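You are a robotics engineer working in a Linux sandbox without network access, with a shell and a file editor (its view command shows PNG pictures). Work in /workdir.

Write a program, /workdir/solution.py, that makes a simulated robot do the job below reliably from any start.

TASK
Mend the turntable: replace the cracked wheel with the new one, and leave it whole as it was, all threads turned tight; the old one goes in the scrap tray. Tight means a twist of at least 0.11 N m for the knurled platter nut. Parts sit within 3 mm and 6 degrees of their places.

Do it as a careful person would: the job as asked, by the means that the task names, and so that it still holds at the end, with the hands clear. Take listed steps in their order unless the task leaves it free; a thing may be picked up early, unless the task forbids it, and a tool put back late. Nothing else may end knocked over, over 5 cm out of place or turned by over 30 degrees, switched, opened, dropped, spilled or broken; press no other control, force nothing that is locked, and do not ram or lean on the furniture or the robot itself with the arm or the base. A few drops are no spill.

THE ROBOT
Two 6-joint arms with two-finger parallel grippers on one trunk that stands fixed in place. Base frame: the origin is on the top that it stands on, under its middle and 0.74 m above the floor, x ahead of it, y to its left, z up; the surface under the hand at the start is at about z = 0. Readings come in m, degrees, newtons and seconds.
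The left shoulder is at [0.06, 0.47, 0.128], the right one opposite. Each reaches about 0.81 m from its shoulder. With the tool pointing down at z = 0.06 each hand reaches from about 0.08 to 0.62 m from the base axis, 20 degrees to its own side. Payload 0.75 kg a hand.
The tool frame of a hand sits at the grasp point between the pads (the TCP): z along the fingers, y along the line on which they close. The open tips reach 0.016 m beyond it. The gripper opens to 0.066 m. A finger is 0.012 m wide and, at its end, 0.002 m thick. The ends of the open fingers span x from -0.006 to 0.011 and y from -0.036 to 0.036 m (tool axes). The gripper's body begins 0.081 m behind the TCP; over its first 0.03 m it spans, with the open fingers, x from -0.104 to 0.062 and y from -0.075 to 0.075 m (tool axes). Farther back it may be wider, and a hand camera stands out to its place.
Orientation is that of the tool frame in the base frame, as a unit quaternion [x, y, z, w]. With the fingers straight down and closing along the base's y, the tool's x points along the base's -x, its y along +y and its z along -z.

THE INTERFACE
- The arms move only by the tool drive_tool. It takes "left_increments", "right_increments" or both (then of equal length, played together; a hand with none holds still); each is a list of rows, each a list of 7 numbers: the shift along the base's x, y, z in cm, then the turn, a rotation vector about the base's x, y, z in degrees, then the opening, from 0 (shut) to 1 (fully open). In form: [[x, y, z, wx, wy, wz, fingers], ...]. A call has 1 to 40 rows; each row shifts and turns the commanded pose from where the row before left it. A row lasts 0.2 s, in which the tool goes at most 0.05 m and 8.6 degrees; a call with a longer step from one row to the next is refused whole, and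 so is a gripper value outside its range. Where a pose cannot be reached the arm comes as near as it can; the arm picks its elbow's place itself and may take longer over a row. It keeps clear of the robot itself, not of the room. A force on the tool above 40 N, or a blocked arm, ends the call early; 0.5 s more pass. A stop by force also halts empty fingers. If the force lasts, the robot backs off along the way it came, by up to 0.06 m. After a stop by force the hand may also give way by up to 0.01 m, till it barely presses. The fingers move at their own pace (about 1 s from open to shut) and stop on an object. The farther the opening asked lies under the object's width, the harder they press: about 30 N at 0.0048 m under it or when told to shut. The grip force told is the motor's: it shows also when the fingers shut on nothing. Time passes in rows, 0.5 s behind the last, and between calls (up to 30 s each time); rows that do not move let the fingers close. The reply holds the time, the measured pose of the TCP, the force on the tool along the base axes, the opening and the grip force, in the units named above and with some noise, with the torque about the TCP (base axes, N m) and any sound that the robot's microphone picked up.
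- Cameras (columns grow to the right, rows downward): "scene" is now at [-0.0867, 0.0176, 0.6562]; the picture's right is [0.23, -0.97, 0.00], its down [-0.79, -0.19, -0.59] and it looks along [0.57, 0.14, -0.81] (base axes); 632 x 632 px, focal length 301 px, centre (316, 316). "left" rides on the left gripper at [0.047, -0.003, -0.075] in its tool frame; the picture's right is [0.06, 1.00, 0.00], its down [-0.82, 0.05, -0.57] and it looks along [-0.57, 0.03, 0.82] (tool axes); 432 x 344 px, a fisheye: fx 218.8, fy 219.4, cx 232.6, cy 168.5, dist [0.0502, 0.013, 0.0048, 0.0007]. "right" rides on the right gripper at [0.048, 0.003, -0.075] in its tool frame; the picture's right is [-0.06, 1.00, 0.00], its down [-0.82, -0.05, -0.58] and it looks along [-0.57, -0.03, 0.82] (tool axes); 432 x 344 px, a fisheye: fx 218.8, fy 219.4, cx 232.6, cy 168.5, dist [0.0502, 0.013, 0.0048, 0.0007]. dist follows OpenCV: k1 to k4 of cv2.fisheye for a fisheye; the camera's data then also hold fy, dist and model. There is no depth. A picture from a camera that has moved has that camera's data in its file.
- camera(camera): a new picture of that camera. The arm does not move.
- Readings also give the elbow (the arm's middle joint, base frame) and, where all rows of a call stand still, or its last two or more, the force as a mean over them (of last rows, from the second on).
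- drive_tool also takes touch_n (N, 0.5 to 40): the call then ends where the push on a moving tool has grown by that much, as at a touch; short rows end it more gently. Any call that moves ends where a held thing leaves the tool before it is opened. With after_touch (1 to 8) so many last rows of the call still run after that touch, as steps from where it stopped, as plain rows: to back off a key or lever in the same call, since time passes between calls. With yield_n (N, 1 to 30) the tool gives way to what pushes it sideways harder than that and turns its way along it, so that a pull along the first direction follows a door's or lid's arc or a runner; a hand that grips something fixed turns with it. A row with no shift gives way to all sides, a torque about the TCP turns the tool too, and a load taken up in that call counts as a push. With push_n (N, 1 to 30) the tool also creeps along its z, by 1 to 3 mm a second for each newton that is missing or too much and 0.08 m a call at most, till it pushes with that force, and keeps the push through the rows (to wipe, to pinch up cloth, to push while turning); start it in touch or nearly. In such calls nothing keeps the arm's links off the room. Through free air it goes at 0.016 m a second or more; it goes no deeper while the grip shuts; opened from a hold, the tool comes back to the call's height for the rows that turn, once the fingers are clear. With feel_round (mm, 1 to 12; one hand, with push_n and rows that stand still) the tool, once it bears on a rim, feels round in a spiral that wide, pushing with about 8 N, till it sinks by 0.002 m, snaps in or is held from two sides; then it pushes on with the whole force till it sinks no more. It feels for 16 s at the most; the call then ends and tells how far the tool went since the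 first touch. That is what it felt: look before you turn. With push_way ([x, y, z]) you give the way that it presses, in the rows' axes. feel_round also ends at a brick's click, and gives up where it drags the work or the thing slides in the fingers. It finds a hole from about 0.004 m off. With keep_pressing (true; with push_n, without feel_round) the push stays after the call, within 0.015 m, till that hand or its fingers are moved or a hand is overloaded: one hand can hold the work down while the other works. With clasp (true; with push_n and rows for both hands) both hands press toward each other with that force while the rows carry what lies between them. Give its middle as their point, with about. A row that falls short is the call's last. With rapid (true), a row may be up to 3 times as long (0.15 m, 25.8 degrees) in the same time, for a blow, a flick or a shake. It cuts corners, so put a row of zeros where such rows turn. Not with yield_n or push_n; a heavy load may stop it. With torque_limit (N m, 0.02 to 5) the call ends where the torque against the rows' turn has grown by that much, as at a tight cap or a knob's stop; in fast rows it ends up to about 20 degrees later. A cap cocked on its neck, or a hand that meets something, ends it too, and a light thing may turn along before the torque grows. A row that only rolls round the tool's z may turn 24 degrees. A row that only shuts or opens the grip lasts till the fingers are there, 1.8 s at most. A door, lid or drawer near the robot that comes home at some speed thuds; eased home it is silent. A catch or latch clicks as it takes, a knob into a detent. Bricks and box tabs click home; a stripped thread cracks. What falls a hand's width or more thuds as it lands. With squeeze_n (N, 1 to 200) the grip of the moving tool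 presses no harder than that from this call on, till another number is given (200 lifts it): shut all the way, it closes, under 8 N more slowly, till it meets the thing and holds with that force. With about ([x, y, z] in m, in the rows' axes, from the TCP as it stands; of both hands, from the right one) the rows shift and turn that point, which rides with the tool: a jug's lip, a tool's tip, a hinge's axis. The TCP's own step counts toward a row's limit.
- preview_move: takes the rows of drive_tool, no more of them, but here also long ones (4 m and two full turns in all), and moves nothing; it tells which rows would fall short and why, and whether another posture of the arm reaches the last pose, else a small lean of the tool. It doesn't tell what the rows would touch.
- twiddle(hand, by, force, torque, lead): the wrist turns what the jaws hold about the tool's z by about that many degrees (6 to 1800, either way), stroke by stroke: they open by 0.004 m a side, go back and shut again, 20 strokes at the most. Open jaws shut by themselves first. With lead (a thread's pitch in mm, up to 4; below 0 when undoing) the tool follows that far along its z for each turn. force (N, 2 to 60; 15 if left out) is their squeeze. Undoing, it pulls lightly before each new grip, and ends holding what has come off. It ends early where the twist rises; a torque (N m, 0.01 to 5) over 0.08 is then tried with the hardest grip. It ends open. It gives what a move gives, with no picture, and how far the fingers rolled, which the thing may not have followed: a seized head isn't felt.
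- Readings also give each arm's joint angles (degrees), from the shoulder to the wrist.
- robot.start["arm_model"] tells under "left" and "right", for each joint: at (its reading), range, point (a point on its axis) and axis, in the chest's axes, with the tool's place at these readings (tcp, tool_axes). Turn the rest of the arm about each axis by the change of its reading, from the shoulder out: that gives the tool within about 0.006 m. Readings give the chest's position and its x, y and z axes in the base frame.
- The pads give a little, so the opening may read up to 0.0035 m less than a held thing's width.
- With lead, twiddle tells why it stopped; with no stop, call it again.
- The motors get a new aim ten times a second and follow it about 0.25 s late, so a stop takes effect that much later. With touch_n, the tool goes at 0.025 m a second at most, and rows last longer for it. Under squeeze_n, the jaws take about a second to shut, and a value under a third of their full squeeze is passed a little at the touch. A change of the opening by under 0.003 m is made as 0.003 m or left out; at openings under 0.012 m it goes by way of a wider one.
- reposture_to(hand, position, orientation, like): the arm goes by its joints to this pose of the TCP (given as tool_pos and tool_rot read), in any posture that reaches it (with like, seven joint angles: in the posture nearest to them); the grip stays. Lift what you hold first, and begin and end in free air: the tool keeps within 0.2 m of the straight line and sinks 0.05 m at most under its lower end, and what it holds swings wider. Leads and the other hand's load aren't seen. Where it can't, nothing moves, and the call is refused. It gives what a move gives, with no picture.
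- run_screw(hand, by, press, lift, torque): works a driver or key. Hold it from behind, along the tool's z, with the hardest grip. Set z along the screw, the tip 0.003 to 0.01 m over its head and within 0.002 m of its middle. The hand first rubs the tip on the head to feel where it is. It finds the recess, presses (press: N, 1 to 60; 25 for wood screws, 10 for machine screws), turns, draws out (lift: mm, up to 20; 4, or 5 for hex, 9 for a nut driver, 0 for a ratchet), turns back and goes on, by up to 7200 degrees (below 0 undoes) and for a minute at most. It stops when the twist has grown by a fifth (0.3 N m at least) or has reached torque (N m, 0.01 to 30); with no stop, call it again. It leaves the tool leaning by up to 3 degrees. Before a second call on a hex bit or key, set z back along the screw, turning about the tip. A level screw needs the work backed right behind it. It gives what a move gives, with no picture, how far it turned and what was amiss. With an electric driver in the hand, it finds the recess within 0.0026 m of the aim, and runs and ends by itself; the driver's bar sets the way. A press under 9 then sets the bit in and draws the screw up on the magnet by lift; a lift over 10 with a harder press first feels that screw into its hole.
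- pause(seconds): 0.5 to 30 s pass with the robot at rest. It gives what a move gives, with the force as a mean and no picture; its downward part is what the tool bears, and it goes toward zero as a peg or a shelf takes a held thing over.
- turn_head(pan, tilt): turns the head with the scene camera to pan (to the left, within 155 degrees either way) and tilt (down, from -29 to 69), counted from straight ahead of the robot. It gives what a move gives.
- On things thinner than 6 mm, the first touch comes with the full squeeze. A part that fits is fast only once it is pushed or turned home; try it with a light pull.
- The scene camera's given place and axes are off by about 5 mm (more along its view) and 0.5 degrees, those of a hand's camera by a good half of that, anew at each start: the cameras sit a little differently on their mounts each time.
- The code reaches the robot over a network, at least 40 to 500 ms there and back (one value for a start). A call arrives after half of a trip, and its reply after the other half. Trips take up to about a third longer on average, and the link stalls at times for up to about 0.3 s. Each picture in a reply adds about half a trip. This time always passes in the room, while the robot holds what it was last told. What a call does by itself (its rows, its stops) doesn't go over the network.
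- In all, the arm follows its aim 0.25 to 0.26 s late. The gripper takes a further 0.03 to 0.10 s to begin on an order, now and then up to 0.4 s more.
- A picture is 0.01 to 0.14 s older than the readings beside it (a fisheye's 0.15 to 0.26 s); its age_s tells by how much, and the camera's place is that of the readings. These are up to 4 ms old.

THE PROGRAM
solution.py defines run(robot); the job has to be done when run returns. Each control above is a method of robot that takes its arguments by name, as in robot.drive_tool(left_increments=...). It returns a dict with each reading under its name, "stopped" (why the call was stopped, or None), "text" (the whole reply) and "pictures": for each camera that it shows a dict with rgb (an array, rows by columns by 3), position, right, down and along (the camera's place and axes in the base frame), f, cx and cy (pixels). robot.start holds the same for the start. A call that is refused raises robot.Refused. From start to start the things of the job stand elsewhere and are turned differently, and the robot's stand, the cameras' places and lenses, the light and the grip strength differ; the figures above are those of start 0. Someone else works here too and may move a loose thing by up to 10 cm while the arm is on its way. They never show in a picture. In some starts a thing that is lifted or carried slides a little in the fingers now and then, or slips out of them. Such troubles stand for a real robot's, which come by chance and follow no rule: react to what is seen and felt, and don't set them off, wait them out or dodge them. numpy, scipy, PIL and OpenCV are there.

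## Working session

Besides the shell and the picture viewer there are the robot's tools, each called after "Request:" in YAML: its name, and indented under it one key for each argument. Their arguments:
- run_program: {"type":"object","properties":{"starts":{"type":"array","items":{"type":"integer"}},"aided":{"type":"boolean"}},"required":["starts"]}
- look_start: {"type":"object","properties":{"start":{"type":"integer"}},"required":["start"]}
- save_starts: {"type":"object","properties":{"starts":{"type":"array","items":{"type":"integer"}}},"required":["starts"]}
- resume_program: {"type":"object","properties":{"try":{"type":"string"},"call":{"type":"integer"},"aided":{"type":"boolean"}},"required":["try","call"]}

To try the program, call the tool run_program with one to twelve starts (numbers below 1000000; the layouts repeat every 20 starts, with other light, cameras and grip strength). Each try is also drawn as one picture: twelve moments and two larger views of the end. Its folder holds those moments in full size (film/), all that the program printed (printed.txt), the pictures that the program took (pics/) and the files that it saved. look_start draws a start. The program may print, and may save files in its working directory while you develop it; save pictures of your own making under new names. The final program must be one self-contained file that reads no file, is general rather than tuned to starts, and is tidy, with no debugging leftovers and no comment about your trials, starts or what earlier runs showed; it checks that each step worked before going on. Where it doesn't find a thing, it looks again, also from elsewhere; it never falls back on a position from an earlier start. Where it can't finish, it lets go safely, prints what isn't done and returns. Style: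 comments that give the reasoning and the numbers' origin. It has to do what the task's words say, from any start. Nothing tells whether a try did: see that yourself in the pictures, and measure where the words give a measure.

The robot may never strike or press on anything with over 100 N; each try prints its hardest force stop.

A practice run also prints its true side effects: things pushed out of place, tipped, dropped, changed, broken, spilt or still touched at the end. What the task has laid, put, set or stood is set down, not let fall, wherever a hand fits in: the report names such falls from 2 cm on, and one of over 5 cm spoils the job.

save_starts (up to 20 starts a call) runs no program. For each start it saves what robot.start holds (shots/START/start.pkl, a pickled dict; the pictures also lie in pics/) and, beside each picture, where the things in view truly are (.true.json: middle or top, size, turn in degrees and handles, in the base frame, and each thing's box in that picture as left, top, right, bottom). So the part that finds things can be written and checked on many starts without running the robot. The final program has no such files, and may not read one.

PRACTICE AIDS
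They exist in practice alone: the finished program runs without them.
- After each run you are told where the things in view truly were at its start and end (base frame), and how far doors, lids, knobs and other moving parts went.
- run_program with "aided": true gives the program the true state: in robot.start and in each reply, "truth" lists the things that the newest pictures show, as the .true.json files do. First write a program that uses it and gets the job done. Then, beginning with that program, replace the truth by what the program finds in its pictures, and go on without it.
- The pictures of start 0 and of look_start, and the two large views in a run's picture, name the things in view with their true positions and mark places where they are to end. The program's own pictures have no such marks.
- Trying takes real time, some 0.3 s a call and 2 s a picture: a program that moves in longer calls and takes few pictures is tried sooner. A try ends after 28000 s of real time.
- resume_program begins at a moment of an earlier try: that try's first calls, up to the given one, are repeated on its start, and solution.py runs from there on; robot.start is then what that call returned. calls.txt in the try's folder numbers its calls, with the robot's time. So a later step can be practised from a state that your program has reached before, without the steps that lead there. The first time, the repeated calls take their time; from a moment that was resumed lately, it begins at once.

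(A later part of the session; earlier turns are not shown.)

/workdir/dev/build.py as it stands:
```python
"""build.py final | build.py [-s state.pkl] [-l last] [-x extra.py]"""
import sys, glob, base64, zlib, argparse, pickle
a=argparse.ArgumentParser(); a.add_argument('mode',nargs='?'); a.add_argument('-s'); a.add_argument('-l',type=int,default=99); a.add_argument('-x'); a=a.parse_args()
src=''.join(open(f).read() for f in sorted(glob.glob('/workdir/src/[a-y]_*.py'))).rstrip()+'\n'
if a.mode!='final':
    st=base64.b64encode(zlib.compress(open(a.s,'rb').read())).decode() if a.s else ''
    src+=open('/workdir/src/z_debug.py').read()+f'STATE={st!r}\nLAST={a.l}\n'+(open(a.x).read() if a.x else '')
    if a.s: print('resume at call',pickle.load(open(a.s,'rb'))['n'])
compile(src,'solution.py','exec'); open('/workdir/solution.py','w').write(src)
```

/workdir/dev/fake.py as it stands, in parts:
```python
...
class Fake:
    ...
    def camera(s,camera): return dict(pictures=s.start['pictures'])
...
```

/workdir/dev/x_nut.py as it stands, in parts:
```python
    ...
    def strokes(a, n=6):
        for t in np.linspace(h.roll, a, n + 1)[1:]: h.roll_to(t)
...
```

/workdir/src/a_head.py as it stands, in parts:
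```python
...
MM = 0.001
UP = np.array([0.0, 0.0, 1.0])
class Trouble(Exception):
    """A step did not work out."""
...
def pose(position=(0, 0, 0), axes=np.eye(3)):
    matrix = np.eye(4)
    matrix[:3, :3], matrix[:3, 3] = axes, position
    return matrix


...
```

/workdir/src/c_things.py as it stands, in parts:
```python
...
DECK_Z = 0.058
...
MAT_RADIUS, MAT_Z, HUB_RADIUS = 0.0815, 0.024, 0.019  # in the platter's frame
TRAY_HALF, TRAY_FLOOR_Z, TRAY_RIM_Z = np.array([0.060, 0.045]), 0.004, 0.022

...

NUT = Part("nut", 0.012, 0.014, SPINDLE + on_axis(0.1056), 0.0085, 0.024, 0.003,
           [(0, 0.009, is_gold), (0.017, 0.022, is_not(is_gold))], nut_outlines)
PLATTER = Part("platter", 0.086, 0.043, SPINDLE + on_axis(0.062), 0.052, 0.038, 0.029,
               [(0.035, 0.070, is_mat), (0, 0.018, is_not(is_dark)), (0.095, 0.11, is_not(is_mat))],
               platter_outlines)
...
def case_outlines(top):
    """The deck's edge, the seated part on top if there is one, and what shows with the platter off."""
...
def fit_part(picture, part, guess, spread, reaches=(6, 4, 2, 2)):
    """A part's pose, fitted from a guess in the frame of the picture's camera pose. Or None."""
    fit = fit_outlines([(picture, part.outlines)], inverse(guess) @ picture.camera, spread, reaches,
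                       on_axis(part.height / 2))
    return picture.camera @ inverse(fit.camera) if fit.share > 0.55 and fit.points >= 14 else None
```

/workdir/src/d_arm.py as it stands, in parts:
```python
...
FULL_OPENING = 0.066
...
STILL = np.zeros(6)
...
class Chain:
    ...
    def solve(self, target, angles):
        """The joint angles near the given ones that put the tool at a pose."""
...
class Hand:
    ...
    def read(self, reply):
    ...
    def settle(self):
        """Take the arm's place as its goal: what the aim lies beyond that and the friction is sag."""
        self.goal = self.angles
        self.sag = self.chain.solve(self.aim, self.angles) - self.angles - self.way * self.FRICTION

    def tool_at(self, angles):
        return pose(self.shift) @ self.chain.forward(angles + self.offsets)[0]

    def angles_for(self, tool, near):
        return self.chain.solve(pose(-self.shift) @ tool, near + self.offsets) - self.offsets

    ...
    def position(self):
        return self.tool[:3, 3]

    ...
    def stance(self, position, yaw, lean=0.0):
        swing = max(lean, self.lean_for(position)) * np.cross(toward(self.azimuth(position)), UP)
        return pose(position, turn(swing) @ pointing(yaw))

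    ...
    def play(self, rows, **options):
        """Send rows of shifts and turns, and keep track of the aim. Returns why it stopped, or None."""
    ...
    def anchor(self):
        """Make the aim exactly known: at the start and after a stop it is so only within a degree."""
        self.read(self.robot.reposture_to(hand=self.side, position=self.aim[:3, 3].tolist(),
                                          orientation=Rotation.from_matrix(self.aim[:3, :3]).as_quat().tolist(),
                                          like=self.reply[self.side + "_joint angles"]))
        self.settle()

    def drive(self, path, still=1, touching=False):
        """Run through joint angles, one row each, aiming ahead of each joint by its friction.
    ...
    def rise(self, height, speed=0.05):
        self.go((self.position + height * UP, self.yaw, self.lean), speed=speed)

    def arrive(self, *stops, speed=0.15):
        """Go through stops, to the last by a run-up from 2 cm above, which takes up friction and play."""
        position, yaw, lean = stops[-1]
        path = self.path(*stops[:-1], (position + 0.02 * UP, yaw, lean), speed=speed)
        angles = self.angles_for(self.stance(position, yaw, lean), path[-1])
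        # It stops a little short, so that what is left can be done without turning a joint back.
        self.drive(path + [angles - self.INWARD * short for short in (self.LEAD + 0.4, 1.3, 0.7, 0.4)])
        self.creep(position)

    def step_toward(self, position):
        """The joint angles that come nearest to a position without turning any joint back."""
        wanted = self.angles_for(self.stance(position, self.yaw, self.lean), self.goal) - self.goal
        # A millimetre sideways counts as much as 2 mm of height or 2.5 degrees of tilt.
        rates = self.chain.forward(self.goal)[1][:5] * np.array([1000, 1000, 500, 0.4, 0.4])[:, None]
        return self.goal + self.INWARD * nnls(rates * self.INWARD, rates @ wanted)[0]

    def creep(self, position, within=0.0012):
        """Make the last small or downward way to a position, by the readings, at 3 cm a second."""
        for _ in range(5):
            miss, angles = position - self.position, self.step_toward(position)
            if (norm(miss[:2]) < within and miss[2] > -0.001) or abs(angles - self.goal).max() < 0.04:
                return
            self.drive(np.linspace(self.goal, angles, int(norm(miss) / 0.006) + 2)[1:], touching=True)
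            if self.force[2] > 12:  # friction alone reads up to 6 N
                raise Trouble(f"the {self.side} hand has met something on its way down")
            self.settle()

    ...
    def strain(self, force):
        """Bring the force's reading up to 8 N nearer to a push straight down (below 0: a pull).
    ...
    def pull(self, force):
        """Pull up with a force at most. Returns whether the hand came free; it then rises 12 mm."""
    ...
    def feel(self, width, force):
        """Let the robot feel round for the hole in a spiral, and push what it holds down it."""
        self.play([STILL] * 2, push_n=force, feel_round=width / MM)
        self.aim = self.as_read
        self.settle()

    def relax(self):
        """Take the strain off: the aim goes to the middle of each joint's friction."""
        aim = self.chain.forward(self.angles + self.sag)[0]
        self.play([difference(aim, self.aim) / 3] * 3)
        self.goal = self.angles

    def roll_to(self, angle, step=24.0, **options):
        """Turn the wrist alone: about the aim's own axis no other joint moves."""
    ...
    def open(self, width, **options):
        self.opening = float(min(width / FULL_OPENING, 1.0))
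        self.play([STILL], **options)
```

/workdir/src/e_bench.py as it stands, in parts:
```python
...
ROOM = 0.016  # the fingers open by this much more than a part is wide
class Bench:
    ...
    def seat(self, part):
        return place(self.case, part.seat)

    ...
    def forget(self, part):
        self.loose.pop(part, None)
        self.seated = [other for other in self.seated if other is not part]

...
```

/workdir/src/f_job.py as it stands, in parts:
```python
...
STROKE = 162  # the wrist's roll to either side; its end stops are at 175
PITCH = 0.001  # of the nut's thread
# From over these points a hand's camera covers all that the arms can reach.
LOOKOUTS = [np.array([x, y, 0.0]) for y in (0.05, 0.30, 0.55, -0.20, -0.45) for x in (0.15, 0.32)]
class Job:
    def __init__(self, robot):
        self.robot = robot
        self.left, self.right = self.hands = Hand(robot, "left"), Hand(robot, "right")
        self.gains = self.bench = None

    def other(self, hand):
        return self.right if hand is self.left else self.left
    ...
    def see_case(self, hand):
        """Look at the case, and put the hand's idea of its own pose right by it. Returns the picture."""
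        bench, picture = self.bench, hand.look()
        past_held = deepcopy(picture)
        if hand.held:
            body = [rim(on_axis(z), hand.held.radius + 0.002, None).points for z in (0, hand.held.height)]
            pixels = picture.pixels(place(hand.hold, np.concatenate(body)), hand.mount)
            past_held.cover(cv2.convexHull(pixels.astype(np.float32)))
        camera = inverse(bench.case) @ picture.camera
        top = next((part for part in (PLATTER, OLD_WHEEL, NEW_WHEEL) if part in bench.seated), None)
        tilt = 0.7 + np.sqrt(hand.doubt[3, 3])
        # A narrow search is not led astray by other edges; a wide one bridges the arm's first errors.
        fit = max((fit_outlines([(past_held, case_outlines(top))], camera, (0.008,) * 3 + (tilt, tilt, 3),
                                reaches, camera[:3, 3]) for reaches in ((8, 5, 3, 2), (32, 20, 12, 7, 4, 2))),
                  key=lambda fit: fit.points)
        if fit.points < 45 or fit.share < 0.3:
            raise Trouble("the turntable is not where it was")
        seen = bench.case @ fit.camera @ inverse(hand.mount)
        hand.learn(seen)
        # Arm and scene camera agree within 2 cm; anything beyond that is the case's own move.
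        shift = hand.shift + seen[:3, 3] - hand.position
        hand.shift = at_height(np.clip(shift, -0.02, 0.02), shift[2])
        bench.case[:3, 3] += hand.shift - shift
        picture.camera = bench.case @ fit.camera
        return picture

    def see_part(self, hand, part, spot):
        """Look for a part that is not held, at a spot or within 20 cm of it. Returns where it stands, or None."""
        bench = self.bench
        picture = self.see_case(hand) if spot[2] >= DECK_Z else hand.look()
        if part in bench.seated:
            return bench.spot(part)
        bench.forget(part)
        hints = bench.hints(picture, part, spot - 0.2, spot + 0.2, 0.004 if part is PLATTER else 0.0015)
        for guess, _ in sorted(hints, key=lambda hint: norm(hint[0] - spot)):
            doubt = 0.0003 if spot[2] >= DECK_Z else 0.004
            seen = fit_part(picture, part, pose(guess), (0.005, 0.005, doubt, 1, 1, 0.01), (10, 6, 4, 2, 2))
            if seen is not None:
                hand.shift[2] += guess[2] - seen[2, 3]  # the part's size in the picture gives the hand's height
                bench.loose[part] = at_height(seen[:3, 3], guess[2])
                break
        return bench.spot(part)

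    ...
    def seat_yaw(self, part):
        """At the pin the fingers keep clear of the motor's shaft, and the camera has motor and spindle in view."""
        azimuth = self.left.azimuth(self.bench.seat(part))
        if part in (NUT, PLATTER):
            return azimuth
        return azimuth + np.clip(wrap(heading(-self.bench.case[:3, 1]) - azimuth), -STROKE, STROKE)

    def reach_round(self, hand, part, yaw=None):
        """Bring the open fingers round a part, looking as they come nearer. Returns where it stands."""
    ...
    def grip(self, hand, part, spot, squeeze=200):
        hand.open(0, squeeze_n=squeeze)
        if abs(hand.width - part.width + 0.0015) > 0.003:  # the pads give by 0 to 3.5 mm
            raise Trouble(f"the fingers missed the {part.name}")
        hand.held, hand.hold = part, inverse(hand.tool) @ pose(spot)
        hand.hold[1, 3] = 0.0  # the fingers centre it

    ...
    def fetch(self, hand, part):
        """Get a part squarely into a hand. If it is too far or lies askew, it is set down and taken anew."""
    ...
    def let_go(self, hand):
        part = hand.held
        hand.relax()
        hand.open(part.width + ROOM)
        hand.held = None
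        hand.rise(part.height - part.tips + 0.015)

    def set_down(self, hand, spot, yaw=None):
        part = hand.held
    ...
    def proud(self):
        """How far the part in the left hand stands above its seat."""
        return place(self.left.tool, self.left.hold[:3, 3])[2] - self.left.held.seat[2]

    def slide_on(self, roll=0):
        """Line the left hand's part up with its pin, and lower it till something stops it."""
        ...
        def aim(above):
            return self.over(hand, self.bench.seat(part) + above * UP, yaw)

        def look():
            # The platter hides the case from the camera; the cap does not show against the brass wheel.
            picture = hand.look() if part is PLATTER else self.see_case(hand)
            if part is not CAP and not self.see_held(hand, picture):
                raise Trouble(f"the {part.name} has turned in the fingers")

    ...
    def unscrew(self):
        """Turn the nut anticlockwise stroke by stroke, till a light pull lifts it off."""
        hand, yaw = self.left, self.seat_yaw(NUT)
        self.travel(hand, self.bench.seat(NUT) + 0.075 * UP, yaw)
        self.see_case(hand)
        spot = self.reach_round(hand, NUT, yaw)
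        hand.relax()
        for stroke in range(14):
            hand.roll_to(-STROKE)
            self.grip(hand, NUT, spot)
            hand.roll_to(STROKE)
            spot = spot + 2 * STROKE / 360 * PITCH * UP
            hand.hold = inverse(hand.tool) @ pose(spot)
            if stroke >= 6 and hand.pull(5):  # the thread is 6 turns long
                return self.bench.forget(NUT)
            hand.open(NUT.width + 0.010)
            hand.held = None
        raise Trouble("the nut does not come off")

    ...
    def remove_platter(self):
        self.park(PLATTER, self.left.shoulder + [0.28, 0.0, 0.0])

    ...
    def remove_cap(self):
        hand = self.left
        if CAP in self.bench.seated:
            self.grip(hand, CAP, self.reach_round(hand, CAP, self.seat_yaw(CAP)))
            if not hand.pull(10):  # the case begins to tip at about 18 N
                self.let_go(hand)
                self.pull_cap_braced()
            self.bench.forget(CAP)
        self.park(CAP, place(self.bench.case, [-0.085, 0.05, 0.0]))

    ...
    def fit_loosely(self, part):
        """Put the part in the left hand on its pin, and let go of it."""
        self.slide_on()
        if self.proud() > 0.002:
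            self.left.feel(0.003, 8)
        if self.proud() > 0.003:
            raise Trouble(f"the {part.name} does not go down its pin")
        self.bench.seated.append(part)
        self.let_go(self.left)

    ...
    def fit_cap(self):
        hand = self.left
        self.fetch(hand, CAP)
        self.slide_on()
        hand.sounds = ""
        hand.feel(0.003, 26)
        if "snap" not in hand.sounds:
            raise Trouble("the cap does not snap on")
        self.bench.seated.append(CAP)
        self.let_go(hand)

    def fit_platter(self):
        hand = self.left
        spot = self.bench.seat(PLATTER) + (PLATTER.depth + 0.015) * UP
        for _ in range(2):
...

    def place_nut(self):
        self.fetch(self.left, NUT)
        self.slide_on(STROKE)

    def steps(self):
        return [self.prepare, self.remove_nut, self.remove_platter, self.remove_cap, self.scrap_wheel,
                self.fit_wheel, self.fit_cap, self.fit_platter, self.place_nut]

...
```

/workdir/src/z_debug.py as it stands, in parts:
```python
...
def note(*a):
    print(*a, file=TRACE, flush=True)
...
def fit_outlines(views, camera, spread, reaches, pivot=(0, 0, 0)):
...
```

View /workdir/pics/m.png

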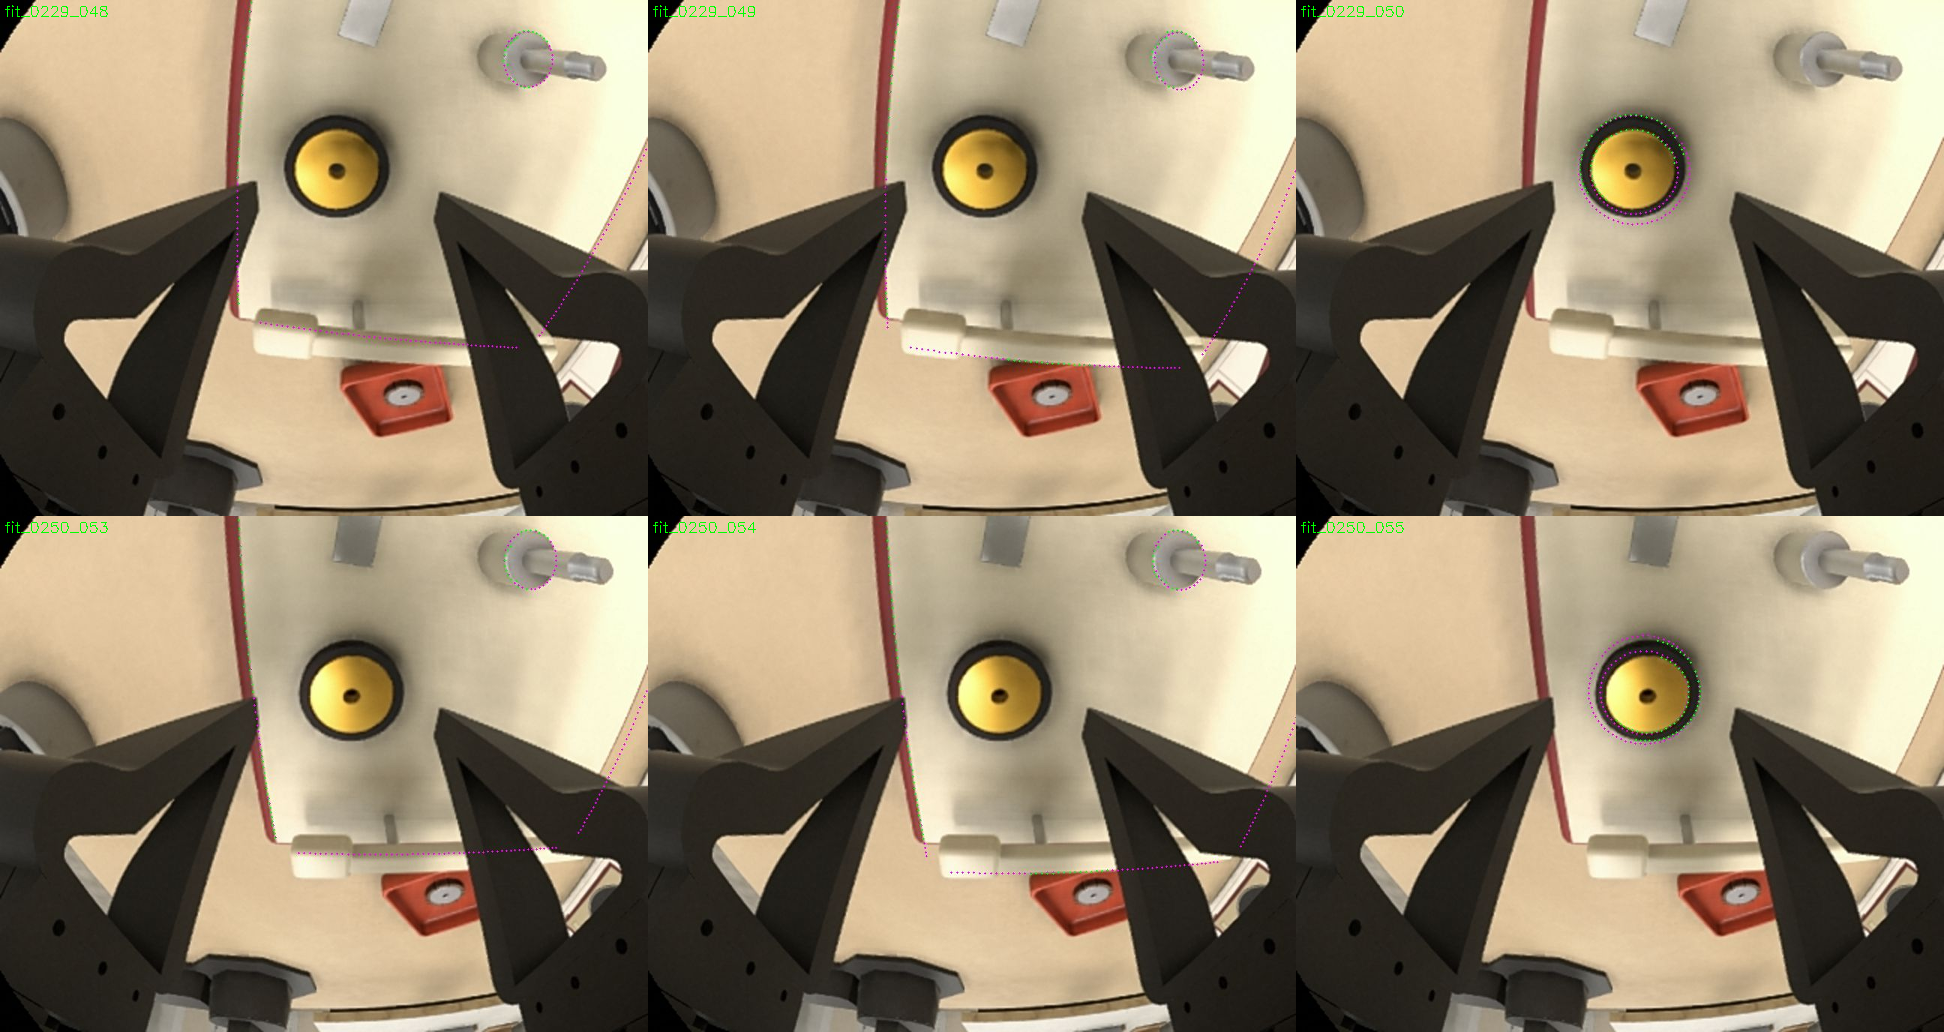

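```bash
cd /workdir && cp -r src src_v2 && python3 - <<'E'
import re
def sub(f, a, b, n=1):
    s=open(f).read(); assert s.count(a)>=1, (f,a); assert n!=1 or s.count(a)==1, (f,a,s.count(a)); open(f,'w').write(s.replace(a,b))
A='src/d_arm.py'; J='src/f_job.py'; T='src/c_things.py'
sub(A, '''        position, yaw, lean = stops[-1]
        path = self.path(*stops[:-1], (position + 0.02 * UP, yaw, lean), speed=speed)
        angles = self.angles_for(self.stance(position, yaw, lean), path[-1])
        # It stops a little short, so that what is left can be done without turning a joint back.
        self.drive(path + [angles - self.INWARD * short for short in (self.LEAD + 0.4, 1.3, 0.7, 0.4)])
        self.creep(position)

    def step_toward(self, position):
        """The joint angles that come nearest to a position without turning any joint back."""
''', '''        position, yaw, lean = stops[-1]
        for way in (stops[:-1], ()):
            path = self.path(*way, (position + 0.02 * UP, yaw, lean), speed=speed)
            angles = self.angles_for(self.stance(position, yaw, lean), path[-1])
            # It stops a little short, so that what is left can be done without turning a joint back.
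            self.drive(path + [angles - self.INWARD * short for short in (self.LEAD + 0.4, 1.3, 0.7, 0.4)])
            # If that would end too low, the run-up is made again: the sag here is known by now.
            if self.tool_at(self.step_toward(position))[2, 3] > position[2] - 0.003:
                break
        self.creep(position)

    def step_toward(self, position):
        """The joint angles that come nearest to a position without turning any joint back."""
''')
sub(A, '''        """Make the last small or downward way to a position, by the readings, at 3 cm a second."""
        for _ in range(5):
            miss, angles = position - self.position, self.step_toward(position)
''', '''        """Make the last small or downward way to a position, by the readings, at 3 cm a second.

        Steps sideways cost height; they are cut short 1.5 mm under the position.
        """
        for _ in range(5):
            miss, angles = position - self.position, self.step_toward(position)
            drop = self.position[2] - self.tool_at(angles)[2, 3]
            angles = self.goal + (angles - self.goal) * np.clip((0.0015 - miss[2]) / max(drop, 1e-6), 0, 1)
''')
sub(A, '''        self.play([STILL] * 2, push_n=force, feel_round=width / MM)
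        self.aim = self.as_read
        self.settle()
''', '''        self.play([STILL] * 2, push_n=force, feel_round=width / MM)
        self.aim = self.as_read
        self.settle()

    def twiddle(self, angle, torque):
        """Let the robot screw down what lies between the fingers, in short strokes. Returns why it stopped."""
        self.read(self.robot.twiddle(hand=self.side, by=angle, torque=torque, lead=PITCH / MM))
        self.aim, self.opening = self.as_read, self.width / FULL_OPENING
        self.settle()
        return self.reply["stopped"] or ""
''')
sub(T, '''TRAY_HALF, TRAY_FLOOR_Z''', '''PITCH, THREAD_TURNS = 0.001, 6  # of the nut's thread
TRAY_HALF, TRAY_FLOOR_Z''')
sub(T, '0.0085, 0.024, 0.003,', '0.0085, 0.024, 0.0045,')
sub(J, '''PITCH = 0.001  # of the nut's thread
''', '''STROKE_TURNS = 2 * STROKE / 360
''')
sub(J, '''        self.gains = self.bench = None
''', '''        self.gains = self.bench = None
        self.turns = 0.0  # how far the nut has been turned back on
''')
sub(J, '''        fit = max((fit_outlines([(past_held, case_outlines(top))], camera, (0.008,) * 3 + (tilt, tilt, 3),
                                reaches, camera[:3, 3]) for reaches in ((8, 5, 3, 2), (32, 20, 12, 7, 4, 2))),
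                  key=lambda fit: fit.points)
''', '''        narrow, wide = (fit_outlines([(past_held, case_outlines(top))], camera, (0.008,) * 3 + (tilt, tilt, 3),
                                     reaches, camera[:3, 3]) for reaches in ((8, 5, 3, 2), (32, 20, 12, 7, 4, 2)))
        fit = wide if wide.points > 1.2 * narrow.points else narrow
''')
sub(J, '''        picture = self.see_case(hand) if spot[2] >= DECK_Z else hand.look()
        if part in bench.seated:
            return bench.spot(part)
        bench.forget(part)
''', '''        if part in bench.seated:
            self.see_case(hand)
            return bench.spot(part)
        picture = hand.look()
        bench.forget(part)
''')
sub(J, '''            doubt = 0.0003 if spot[2] >= DECK_Z else 0.004
            seen = fit_part(picture, part, pose(guess), (0.005, 0.005, doubt, 1, 1, 0.01), (10, 6, 4, 2, 2))
''', '''            seen = fit_part(picture, part, pose(guess), (0.005, 0.005, 0.004, 1, 1, 0.01), (10, 6, 4, 2, 2))
''')
sub(J, '''        hand.rise(part.height - part.tips + 0.015)
''', '''        hand.rise(part.height - part.tips + 0.015)
        hand.anchor()
''')
sub(J, '''spot = spot + 2 * STROKE / 360 * PITCH * UP''', '''spot = spot + STROKE_TURNS * PITCH * UP''')
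sub(J, '''            if stroke >= 6 and hand.pull(5):  # the thread is 6 turns long
''', '''            if (stroke + 1) * STROKE_TURNS > THREAD_TURNS and hand.pull(5):
''')
sub(J, '''        if self.proud() > 0.002:
            self.left.feel(0.003, 8)
        if self.proud() > 0.003:
''', '''        for _ in range(3):  # the platter may catch on the spindle's tip, on its shoulder and on the wheel
            if self.proud() > 0.002:
                self.left.feel(0.003, 8)
        if abs(self.proud()) > 0.003:
''')
sub(J, '''        self.slide_on()
        hand.sounds = ""
        hand.feel(0.003, 26)
        if "snap" not in hand.sounds:
''', '''        hand.sounds = ""
        self.slide_on()
        if "snap" not in hand.sounds:
            hand.feel(0.002, 26)
        # The spiral presses only lightly, and does not notice if the cap is on its pin from the start.
        for _ in range(8):
            if "snap" not in hand.sounds and hand.force[2] < 30:
                hand.strain(32)
        if "snap" not in hand.sounds:
''')
sub(J, '''        hand = self.left
        spot = self.bench.seat(PLATTER) + (PLATTER.depth + 0.015) * UP
''', '''        """The platter hides the case from the camera, so the empty hand first learns its way to the spindle."""
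        hand = self.left
        if hand.held is PLATTER:
            self.remove_platter()
        spot = self.bench.seat(PLATTER) + (PLATTER.depth + 0.015) * UP
''')
sub(J, '''    def place_nut(self):
        self.fetch(self.left, NUT)
        self.slide_on(STROKE)
''', '''    def start_nut(self):
        """Press the nut lightly on the spindle and give it one stroke; it must then bear a light pull."""
        hand = self.left
        self.fetch(hand, NUT)
        self.slide_on(STROKE)
        hand.roll_to(-STROKE)
        if hand.pull(5):
            raise Trouble("the nut does not take the thread")
        self.bench.seated.append(NUT)
        self.turns = STROKE_TURNS
        self.let_go(hand)

    def tighten_nut(self):
        """Run the nut down in long strokes; the last part of a turn is left to the robot, which feels the twist."""
        hand = self.left
        spot = self.reach_round(hand, NUT, self.seat_yaw(NUT))
        hand.relax()
        while self.turns + STROKE_TURNS < THREAD_TURNS - 0.3:
            hand.roll_to(STROKE)
            self.grip(hand, NUT, spot, squeeze=10)  # so the pads slip before the thread comes to harm
            self.turns += STROKE_TURNS
            hand.roll_to(-STROKE)
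            hand.open(NUT.width + 0.010)
            hand.held = None
        hand.roll_to(0)
        why = hand.twiddle(720, 0.16)
        hand.open(NUT.width + ROOM, squeeze_n=200)
        hand.rise(0.03)
        hand.anchor()
''')
sub(J, 'self.fit_platter, self.place_nut]', 'self.fit_platter, self.start_nut, self.tighten_nut]')
E
cat > dev/x_tq.py <<'E'
def extra(job):
    """measure the twist: turn on clockwise slowly till 0.1 more, then undo slowly"""
    h = job.left
    spot = job.reach_round(h, NUT, job.seat_yaw(NUT))
    h.relax()
    h.open(0, squeeze_n=200); h.look()
    def go(step, n):
        for k in range(n):
            h.play([np.r_[0, 0, 0, -h.aim[:3, 2] * step], STILL])
            T = [h.torque[2]]
            for _ in range(3): h.play([STILL]); T.append(h.torque[2])
            aim6 = h.chain.solve(h.aim, h.angles)[5]
            note('TQ', step, k, 'q6', round(h.angles[5], 2), 'lag', round(aim6 - h.angles[5], 2), 'Tz', round(np.mean(T), 3))
    go(1.5, 16); h.look()
    go(-1.5, 30); h.look()
    h.open(0.04); h.rise(0.03)
E
python3 dev/build.py -x dev/x_tq.py && python3 dev/fake.py 2>&1 | tail -5
```

```text
15 ('nut', [365.0, 465.0, 0.0], np.float64(0.31)) ('platter', [330.0, 590.0, 0.0], np.float64(0.3)) ('cap', [340.0, 305.0, 58.0], np.float64(0.32)) ('cracked wheel', [300.0, -20.0, 0.0], np.float64(0.55)) 0.51 new [0.35 0.07 0.  ] True 1.4
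16 ('nut', [250.0, 260.0, 0.0], np.float64(0.28)) ('platter', [350.0, 510.0, 0.0], np.float64(0.29)) ('cap', [240.0, 100.0, 58.0], np.float64(0.41)) ('cracked wheel', [235.0, -10.0, 58.0], np.float64(0.51)) 0.49 new [ 0.13 -0.18  0.  ] True 1.4
17 ('nut', [300.0, 485.0, 0.0], np.float64(0.24)) ('platter', [390.0, 580.0, 0.0], np.float64(0.35)) ('cap', [295.0, 365.0, 58.0], np.float64(0.26)) ('cracked wheel', [230.0, 0.0, 0.0], np.float64(0.5)) 0.5 new [ 0.41 -0.    0.  ] True 1.4
18 ('nut', [265.0, 340.0, 0.0], np.float64(0.24)) ('platter', [350.0, 470.0, 0.0], np.float64(0.29)) ('cap', [260.0, 215.0, 58.0], np.float64(0.32)) ('cracked wheel', [215.0, 60.0, 58.0], np.float64(0.44)) 0.55 new [0.45 0.06 0.  ] True 1.4
19 ('nut', [290.0, 395.0, 0.0], np.float64(0.24)) ('platter', [360.0, 505.0, 0.0], np.float64(0.3)) ('cap', [315.0, 280.0, 58.0], np.float64(0.32)) ('cracked wheel', [195.0, -5.0, 0.0], np.float64(0.49)) 0.48 new [ 0.25 -0.16  0.  ] True 1.5
```

```bash
cd /workdir && python3 - <<'E'
f='src/f_job.py'; s=open(f).read()
s=s.replace('''            hand.roll_to(-STROKE)
            hand.open(NUT.width + 0.010)
            hand.held = None
        hand.roll_to(0)''','''            hand.roll_to(-STROKE)
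            hand.open(NUT.width + 0.010, squeeze_n=200)
            hand.held = None
        hand.roll_to(0)''').replace('hand.open(NUT.width + ROOM, squeeze_n=200)','hand.open(NUT.width + ROOM)')
open(f,'w').write(s)
E
python3 dev/build.py -x dev/x_tq.py
```

```text
(no output)
```

Request:
run_program:
  starts: [0,1,2,4,6,7,8,9,10,11,12,14]
  aided: true

```text
start 0: the program ran to its end; ended at 1083 s after 625 calls; force stops 0; side effects: none; picture: runs/015_start0/film.png
truly, at the start (base frame, m): turntable case middle [0.259, 0.189, 0.057], turned -43.0 degrees; new wheel middle [0.234, -0.153, 0.004], turned 145.0 degrees; platter middle [0.24, 0.206, 0.084], turned -43.0 degrees; knurled platter nut middle [0.24, 0.206, 0.113], turned -43.0 degrees; scrap tray top [0.419, -0.113, 0.004], turned -56.0 degrees; scrap tray middle [0.419, -0.113, 0.011], turned -56.0 degrees; service leaflet middle [0.666, 0.122, 0.133], turned -104.0 degrees
truly, at the end (base frame, m): turntable case middle [0.259, 0.189, 0.057], turned -43.0 degrees; platter middle [0.24, 0.207, 0.084], turned -42.0 degrees; knurled platter nut middle [0.24, 0.207, 0.113], turned -8.0 degrees; cracked wheel middle [0.421, -0.118, 0.008], turned -51.0 degrees; scrap tray top [0.423, -0.117, 0.004], turned -55.0 degrees; scrap tray middle [0.423, -0.117, 0.011], turned -55.0 degrees; service leaflet middle [0.666, 0.122, 0.133], turned -104.0 degrees
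END 625

start 1: the program ran to its end; ended at 917 s after 612 calls; force stops 0; side effects: none; picture: runs/015_start1/film.png
truly, at the start (base frame, m): turntable case middle [0.215, 0.178, 0.057], turned -61.0 degrees; new wheel middle [0.151, -0.075, 0.004], turned 104.0 degrees; platter middle [0.203, 0.201, 0.084], turned -61.0 degrees; knurled platter nut middle [0.203, 0.201, 0.113], turned -61.0 degrees; scrap tray top [0.275, -0.165, 0.004], turned 114.0 degrees; scrap tray middle [0.275, -0.165, 0.011], turned 114.0 degrees; service leaflet middle [0.503, 0.102, 0.133], turned -92.0 degrees
truly, at the end (base frame, m): turntable case middle [0.215, 0.177, 0.057], turned -61.0 degrees; platter middle [0.202, 0.2, 0.084], turned -55.0 degrees; knurled platter nut middle [0.202, 0.2, 0.113], turned -11.0 degrees; cracked wheel middle [0.272, -0.163, 0.008], turned 74.0 degrees; scrap tray top [0.275, -0.165, 0.004], turned 114.0 degrees; service leaflet middle [0.503, 0.102, 0.133], turned -92.0 degrees; scrap tray middle [0.275, -0.165, 0.011], turned 114.0 degrees
END 612

start 2: the program ran to its end; ended at 832 s after 562 calls; force stops 0; side effects: none; picture: runs/015_start2/film.png
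truly, at the start (base frame, m): turntable case middle [0.258, 0.226, 0.057], turned -87.0 degrees; new wheel middle [0.194, -0.049, 0.004], turned 106.0 degrees; platter middle [0.257, 0.252, 0.084], turned -87.0 degrees; knurled platter nut middle [0.257, 0.252, 0.113], turned -87.0 degrees; scrap tray top [0.359, -0.007, 0.004], turned 55.0 degrees; service leaflet middle [0.579, 0.154, 0.133], turned -83.0 degrees
truly, at the end (base frame, m): turntable case middle [0.258, 0.226, 0.057], turned -87.0 degrees; platter middle [0.257, 0.252, 0.084], turned -92.0 degrees; knurled platter nut middle [0.257, 0.252, 0.113], turned 0.0 degrees; cracked wheel middle [0.359, -0.01, 0.008], turned 55.0 degrees; scrap tray top [0.359, -0.008, 0.004], turned 55.0 degrees; scrap tray middle [0.359, -0.008, 0.011], turned 55.0 degrees; service leaflet middle [0.579, 0.154, 0.133], turned -83.0 degrees
END 562

start 4: the program ran to its end; ended at 1028 s after 595 calls; force stops 0; side effects: none; picture: runs/015_start4/film.png
truly, at the start (base frame, m): turntable case middle [0.292, 0.24, 0.057], turned -67.0 degrees; new wheel middle [0.324, 0.006, 0.004], turned 137.0 degrees; platter middle [0.282, 0.264, 0.084], turned -67.0 degrees; knurled platter nut middle [0.282, 0.264, 0.113], turned -67.0 degrees; scrap tray top [0.391, -0.161, 0.004], turned 106.0 degrees; scrap tray middle [0.391, -0.161, 0.011], turned 106.0 degrees
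truly, at the end (base frame, m): turntable case middle [0.292, 0.24, 0.057], turned -68.0 degrees; platter middle [0.282, 0.265, 0.084], turned -66.0 degrees; knurled platter nut middle [0.282, 0.264, 0.113], turned 5.0 degrees; cracked wheel middle [0.386, -0.155, 0.008], turned 0.0 degrees; scrap tray top [0.39, -0.162, 0.004], turned 106.0 degrees; service leaflet middle [0.603, 0.081, 0.133], turned -91.0 degrees; scrap tray middle [0.39, -0.162, 0.011], turned 106.0 degrees
trouble 4 165 the right hand has met something on its way down
trouble 8 315 the nut is not where it was
END 595

start 6: the program ran to its end; ended at 930 s after 616 calls; force stops 0; side effects: none; picture: runs/015_start6/film.png
truly, at the start (base frame, m): turntable case middle [0.295, 0.064, 0.057], turned -94.0 degrees; new wheel middle [0.162, -0.176, 0.004], turned 48.0 degrees; platter middle [0.297, 0.09, 0.084], turned -94.0 degrees; knurled platter nut middle [0.297, 0.09, 0.113], turned -94.0 degrees; scrap tray top [0.325, -0.198, 0.004], turned -64.0 degrees; scrap tray middle [0.325, -0.198, 0.011], turned -64.0 degrees; service leaflet middle [0.602, -0.111, 0.133], turned -90.0 degrees
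truly, at the end (base frame, m): turntable case middle [0.295, 0.064, 0.057], turned -94.0 degrees; platter middle [0.297, 0.09, 0.084], turned 140.0 degrees; knurled platter nut middle [0.297, 0.09, 0.113], turned -12.0 degrees; cracked wheel middle [0.322, -0.198, 0.008], turned -40.0 degrees; scrap tray top [0.325, -0.198, 0.004], turned -64.0 degrees; scrap tray middle [0.325, -0.198, 0.011], turned -64.0 degrees; service leaflet middle [0.602, -0.111, 0.133], turned -90.0 degrees
trouble 7 279 the platter is not where it was
END 616

start 7: the program ran to its end; ended at 906 s after 633 calls; force stops 1, the hardest at 41 N; side effects: none; picture: runs/015_start7/film.png
truly, at the start (base frame, m): turntable case middle [0.184, 0.233, 0.057], turned -73.0 degrees; new wheel middle [0.162, -0.102, 0.004], turned 145.0 degrees; platter middle [0.176, 0.258, 0.084], turned -73.0 degrees; knurled platter nut middle [0.176, 0.258, 0.113], turned -73.0 degrees; scrap tray top [0.301, -0.107, 0.004], turned -99.0 degrees; scrap tray middle [0.301, -0.107, 0.011], turned -99.0 degrees
truly, at the end (base frame, m): turntable case middle [0.184, 0.233, 0.057], turned -73.0 degrees; platter middle [0.175, 0.257, 0.084], turned -74.0 degrees; knurled platter nut middle [0.176, 0.258, 0.113], turned -13.0 degrees; cracked wheel middle [0.299, -0.112, 0.008], turned -54.0 degrees; scrap tray top [0.3, -0.108, 0.004], turned -99.0 degrees; service leaflet middle [0.492, 0.028, 0.133], turned -86.0 degrees; scrap tray middle [0.3, -0.108, 0.011], turned -99.0 degrees
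trouble 3 125 the turntable is not where it was
END 633

start 8: the program ran to its end; ended at 1006 s after 642 calls; force stops 0; side effects: none; picture: runs/015_start8/film.png
truly, at the start (base frame, m): turntable case middle [0.27, 0.054, 0.057], turned -142.0 degrees; new wheel middle [0.263, -0.293, 0.004], turned -149.0 degrees; platter middle [0.291, 0.07, 0.084], turned -142.0 degrees; knurled platter nut middle [0.291, 0.07, 0.113], turned -142.0 degrees; scrap tray top [0.378, -0.281, 0.004], turned -71.0 degrees; scrap tray middle [0.378, -0.281, 0.011], turned -71.0 degrees; service leaflet middle [0.591, 0.052, 0.133], turned -92.0 degrees
truly, at the end (base frame, m): turntable case middle [0.27, 0.055, 0.057], turned -142.0 degrees; platter middle [0.29, 0.07, 0.084], turned 180.0 degrees; knurled platter nut middle [0.29, 0.07, 0.113], turned -55.0 degrees; cracked wheel middle [0.376, -0.277, 0.008], turned -85.0 degrees; scrap tray top [0.378, -0.281, 0.004], turned -71.0 degrees; scrap tray middle [0.378, -0.281, 0.011], turned -71.0 degrees; service leaflet middle [0.591, 0.052, 0.133], turned -92.0 degrees
END 642

start 9: the program ran to its end; ended at 984 s after 570 calls; force stops 0; side effects: none; picture: runs/015_start9/film.png
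truly, at the start (base frame, m): turntable case middle [0.343, 0.222, 0.057], turned -79.0 degrees; new wheel middle [0.321, 0.017, 0.004], turned -163.0 degrees; platter middle [0.338, 0.248, 0.084], turned -79.0 degrees; knurled platter nut middle [0.338, 0.248, 0.113], turned -79.0 degrees; scrap tray top [0.439, -0.084, 0.004], turned -99.0 degrees; service leaflet middle [0.602, 0.214, 0.133], turned -92.0 degrees; scrap tray middle [0.439, -0.084, 0.011], turned -99.0 degrees
truly, at the end (base frame, m): turntable case middle [0.343, 0.222, 0.057], turned -79.0 degrees; platter middle [0.337, 0.248, 0.084], turned -84.0 degrees; knurled platter nut middle [0.338, 0.248, 0.113], turned -33.0 degrees; cracked wheel middle [0.444, -0.086, 0.008], turned -79.0 degrees; scrap tray top [0.44, -0.083, 0.004], turned -99.0 degrees; service leaflet middle [0.602, 0.214, 0.133], turned -92.0 degrees; scrap tray middle [0.44, -0.083, 0.011], turned -99.0 degrees
END 570

start 10: the program ran to its end; ended at 1103 s after 635 calls; force stops 0; side effects: none; picture: runs/015_start10/film.png
truly, at the start (base frame, m): turntable case middle [0.361, 0.172, 0.057], turned -52.0 degrees; new wheel middle [0.174, -0.09, 0.004], turned -147.0 degrees; platter middle [0.345, 0.192, 0.084], turned -52.0 degrees; knurled platter nut middle [0.345, 0.192, 0.113], turned -52.0 degrees; scrap tray top [0.373, -0.207, 0.004], turned 119.0 degrees; scrap tray middle [0.373, -0.207, 0.011], turned 119.0 degrees; service leaflet middle [0.675, 0.055, 0.133], turned -91.0 degrees
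truly, at the end (base frame, m): turntable case middle [0.361, 0.172, 0.057], turned -52.0 degrees; platter middle [0.345, 0.192, 0.084], turned -52.0 degrees; knurled platter nut middle [0.345, 0.192, 0.113], turned 5.0 degrees; cracked wheel middle [0.371, -0.21, 0.008], turned -13.0 degrees; scrap tray top [0.373, -0.206, 0.004], turned 119.0 degrees; service leaflet middle [0.675, 0.055, 0.133], turned -91.0 degrees; scrap tray middle [0.373, -0.206, 0.011], turned 119.0 degrees
END 635

start 11: the program ran to its end; ended at 617 s after 379 calls; force stops 0; side effects: none; picture: runs/015_start11/film.png
truly, at the start (base frame, m): turntable case middle [0.386, 0.093, 0.057], turned -87.0 degrees; new wheel middle [0.33, -0.13, 0.004], turned 149.0 degrees; platter middle [0.385, 0.119, 0.084], turned -87.0 degrees; knurled platter nut middle [0.385, 0.119, 0.113], turned -87.0 degrees; scrap tray top [0.184, -0.067, 0.004], turned 0.0 degrees; scrap tray middle [0.184, -0.067, 0.011], turned 0.0 degrees; service leaflet middle [0.645, -0.043, 0.133], turned -87.0 degrees
truly, at the end (base frame, m): turntable case middle [0.386, 0.093, 0.057], turned -87.0 degrees; platter middle [0.384, 0.119, 0.084], turned -87.0 degrees; knurled platter nut middle [0.352, 0.295, 0.007], turned 141.0 degrees; cracked wheel middle [0.183, -0.064, 0.008], turned -1.0 degrees; scrap tray top [0.184, -0.067, 0.004], turned 0.0 degrees; scrap tray middle [0.184, -0.067, 0.011], turned 0.0 degrees; service leaflet middle [0.645, -0.043, 0.133], turned -87.0 degrees
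trouble 5 173 the right hand has met something on its way down
trouble 8 339 the nut is not where it was
trouble 8 358 the nut is not where it was
trouble 8 377 the nut is not where it was
FAILED Trouble('the nut is not where it was')

start 12: the program ran to its end; ended at 1005 s after 534 calls; force stops 0; side effects: none; picture: runs/015_start12/film.png
truly, at the start (base frame, m): turntable case middle [0.274, 0.234, 0.057], turned -123.0 degrees; new wheel middle [0.145, -0.079, 0.004], turned 171.0 degrees; platter middle [0.288, 0.256, 0.084], turned -123.0 degrees; knurled platter nut middle [0.288, 0.256, 0.113], turned -123.0 degrees; scrap tray top [0.27, -0.024, 0.004], turned -11.0 degrees; service leaflet middle [0.587, 0.222, 0.133], turned -94.0 degrees
truly, at the end (base frame, m): turntable case middle [0.274, 0.234, 0.057], turned -123.0 degrees; platter middle [0.288, 0.256, 0.084], turned -131.0 degrees; knurled platter nut middle [0.288, 0.256, 0.113], turned -55.0 degrees; cracked wheel middle [0.269, -0.023, 0.008], turned -28.0 degrees; scrap tray top [0.27, -0.024, 0.004], turned -11.0 degrees; service leaflet middle [0.587, 0.222, 0.133], turned -94.0 degrees; scrap tray middle [0.27, -0.024, 0.011], turned -11.0 degrees
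END 534

start 14: the program ran to its end; ended at 619 s after 361 calls; force stops 0; side effects: none; picture: runs/015_start14/film.png
truly, at the start (base frame, m): turntable case middle [0.219, 0.142, 0.057], turned -103.0 degrees; new wheel middle [0.287, -0.155, 0.004], turned -105.0 degrees; platter middle [0.224, 0.167, 0.084], turned -103.0 degrees; knurled platter nut middle [0.224, 0.167, 0.113], turned -103.0 degrees; scrap tray top [0.417, -0.111, 0.004], turned -70.0 degrees; scrap tray middle [0.417, -0.111, 0.011], turned -70.0 degrees; service leaflet middle [0.644, 0.123, 0.133], turned -88.0 degrees
truly, at the end (base frame, m): turntable case middle [0.21, 0.184, 0.057], turned -106.0 degrees; new wheel middle [0.182, 0.257, 0.065], turned 6.0 degrees; platter middle [0.349, 0.465, 0.022], turned -44.0 degrees; wheel cap middle [0.182, 0.257, 0.074], turned -17.0 degrees; knurled platter nut middle [0.272, 0.342, 0.007], turned 131.0 degrees; cracked wheel middle [0.415, -0.11, 0.008], turned 109.0 degrees; scrap tray top [0.417, -0.11, 0.004], turned -70.0 degrees; service leaflet middle [0.644, 0.123, 0.133], turned -88.0 degrees; scrap tray middle [0.417, -0.11, 0.011], turned -70.0 degrees
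trouble 6 311 the cap does not snap on
trouble 6 316 stopped in row 14 (left hand): the held thing left the tool; the commanded pose is now the
trouble 6 359 the cap is not where it was
FAILED Trouble('the cap is not where it was')
```

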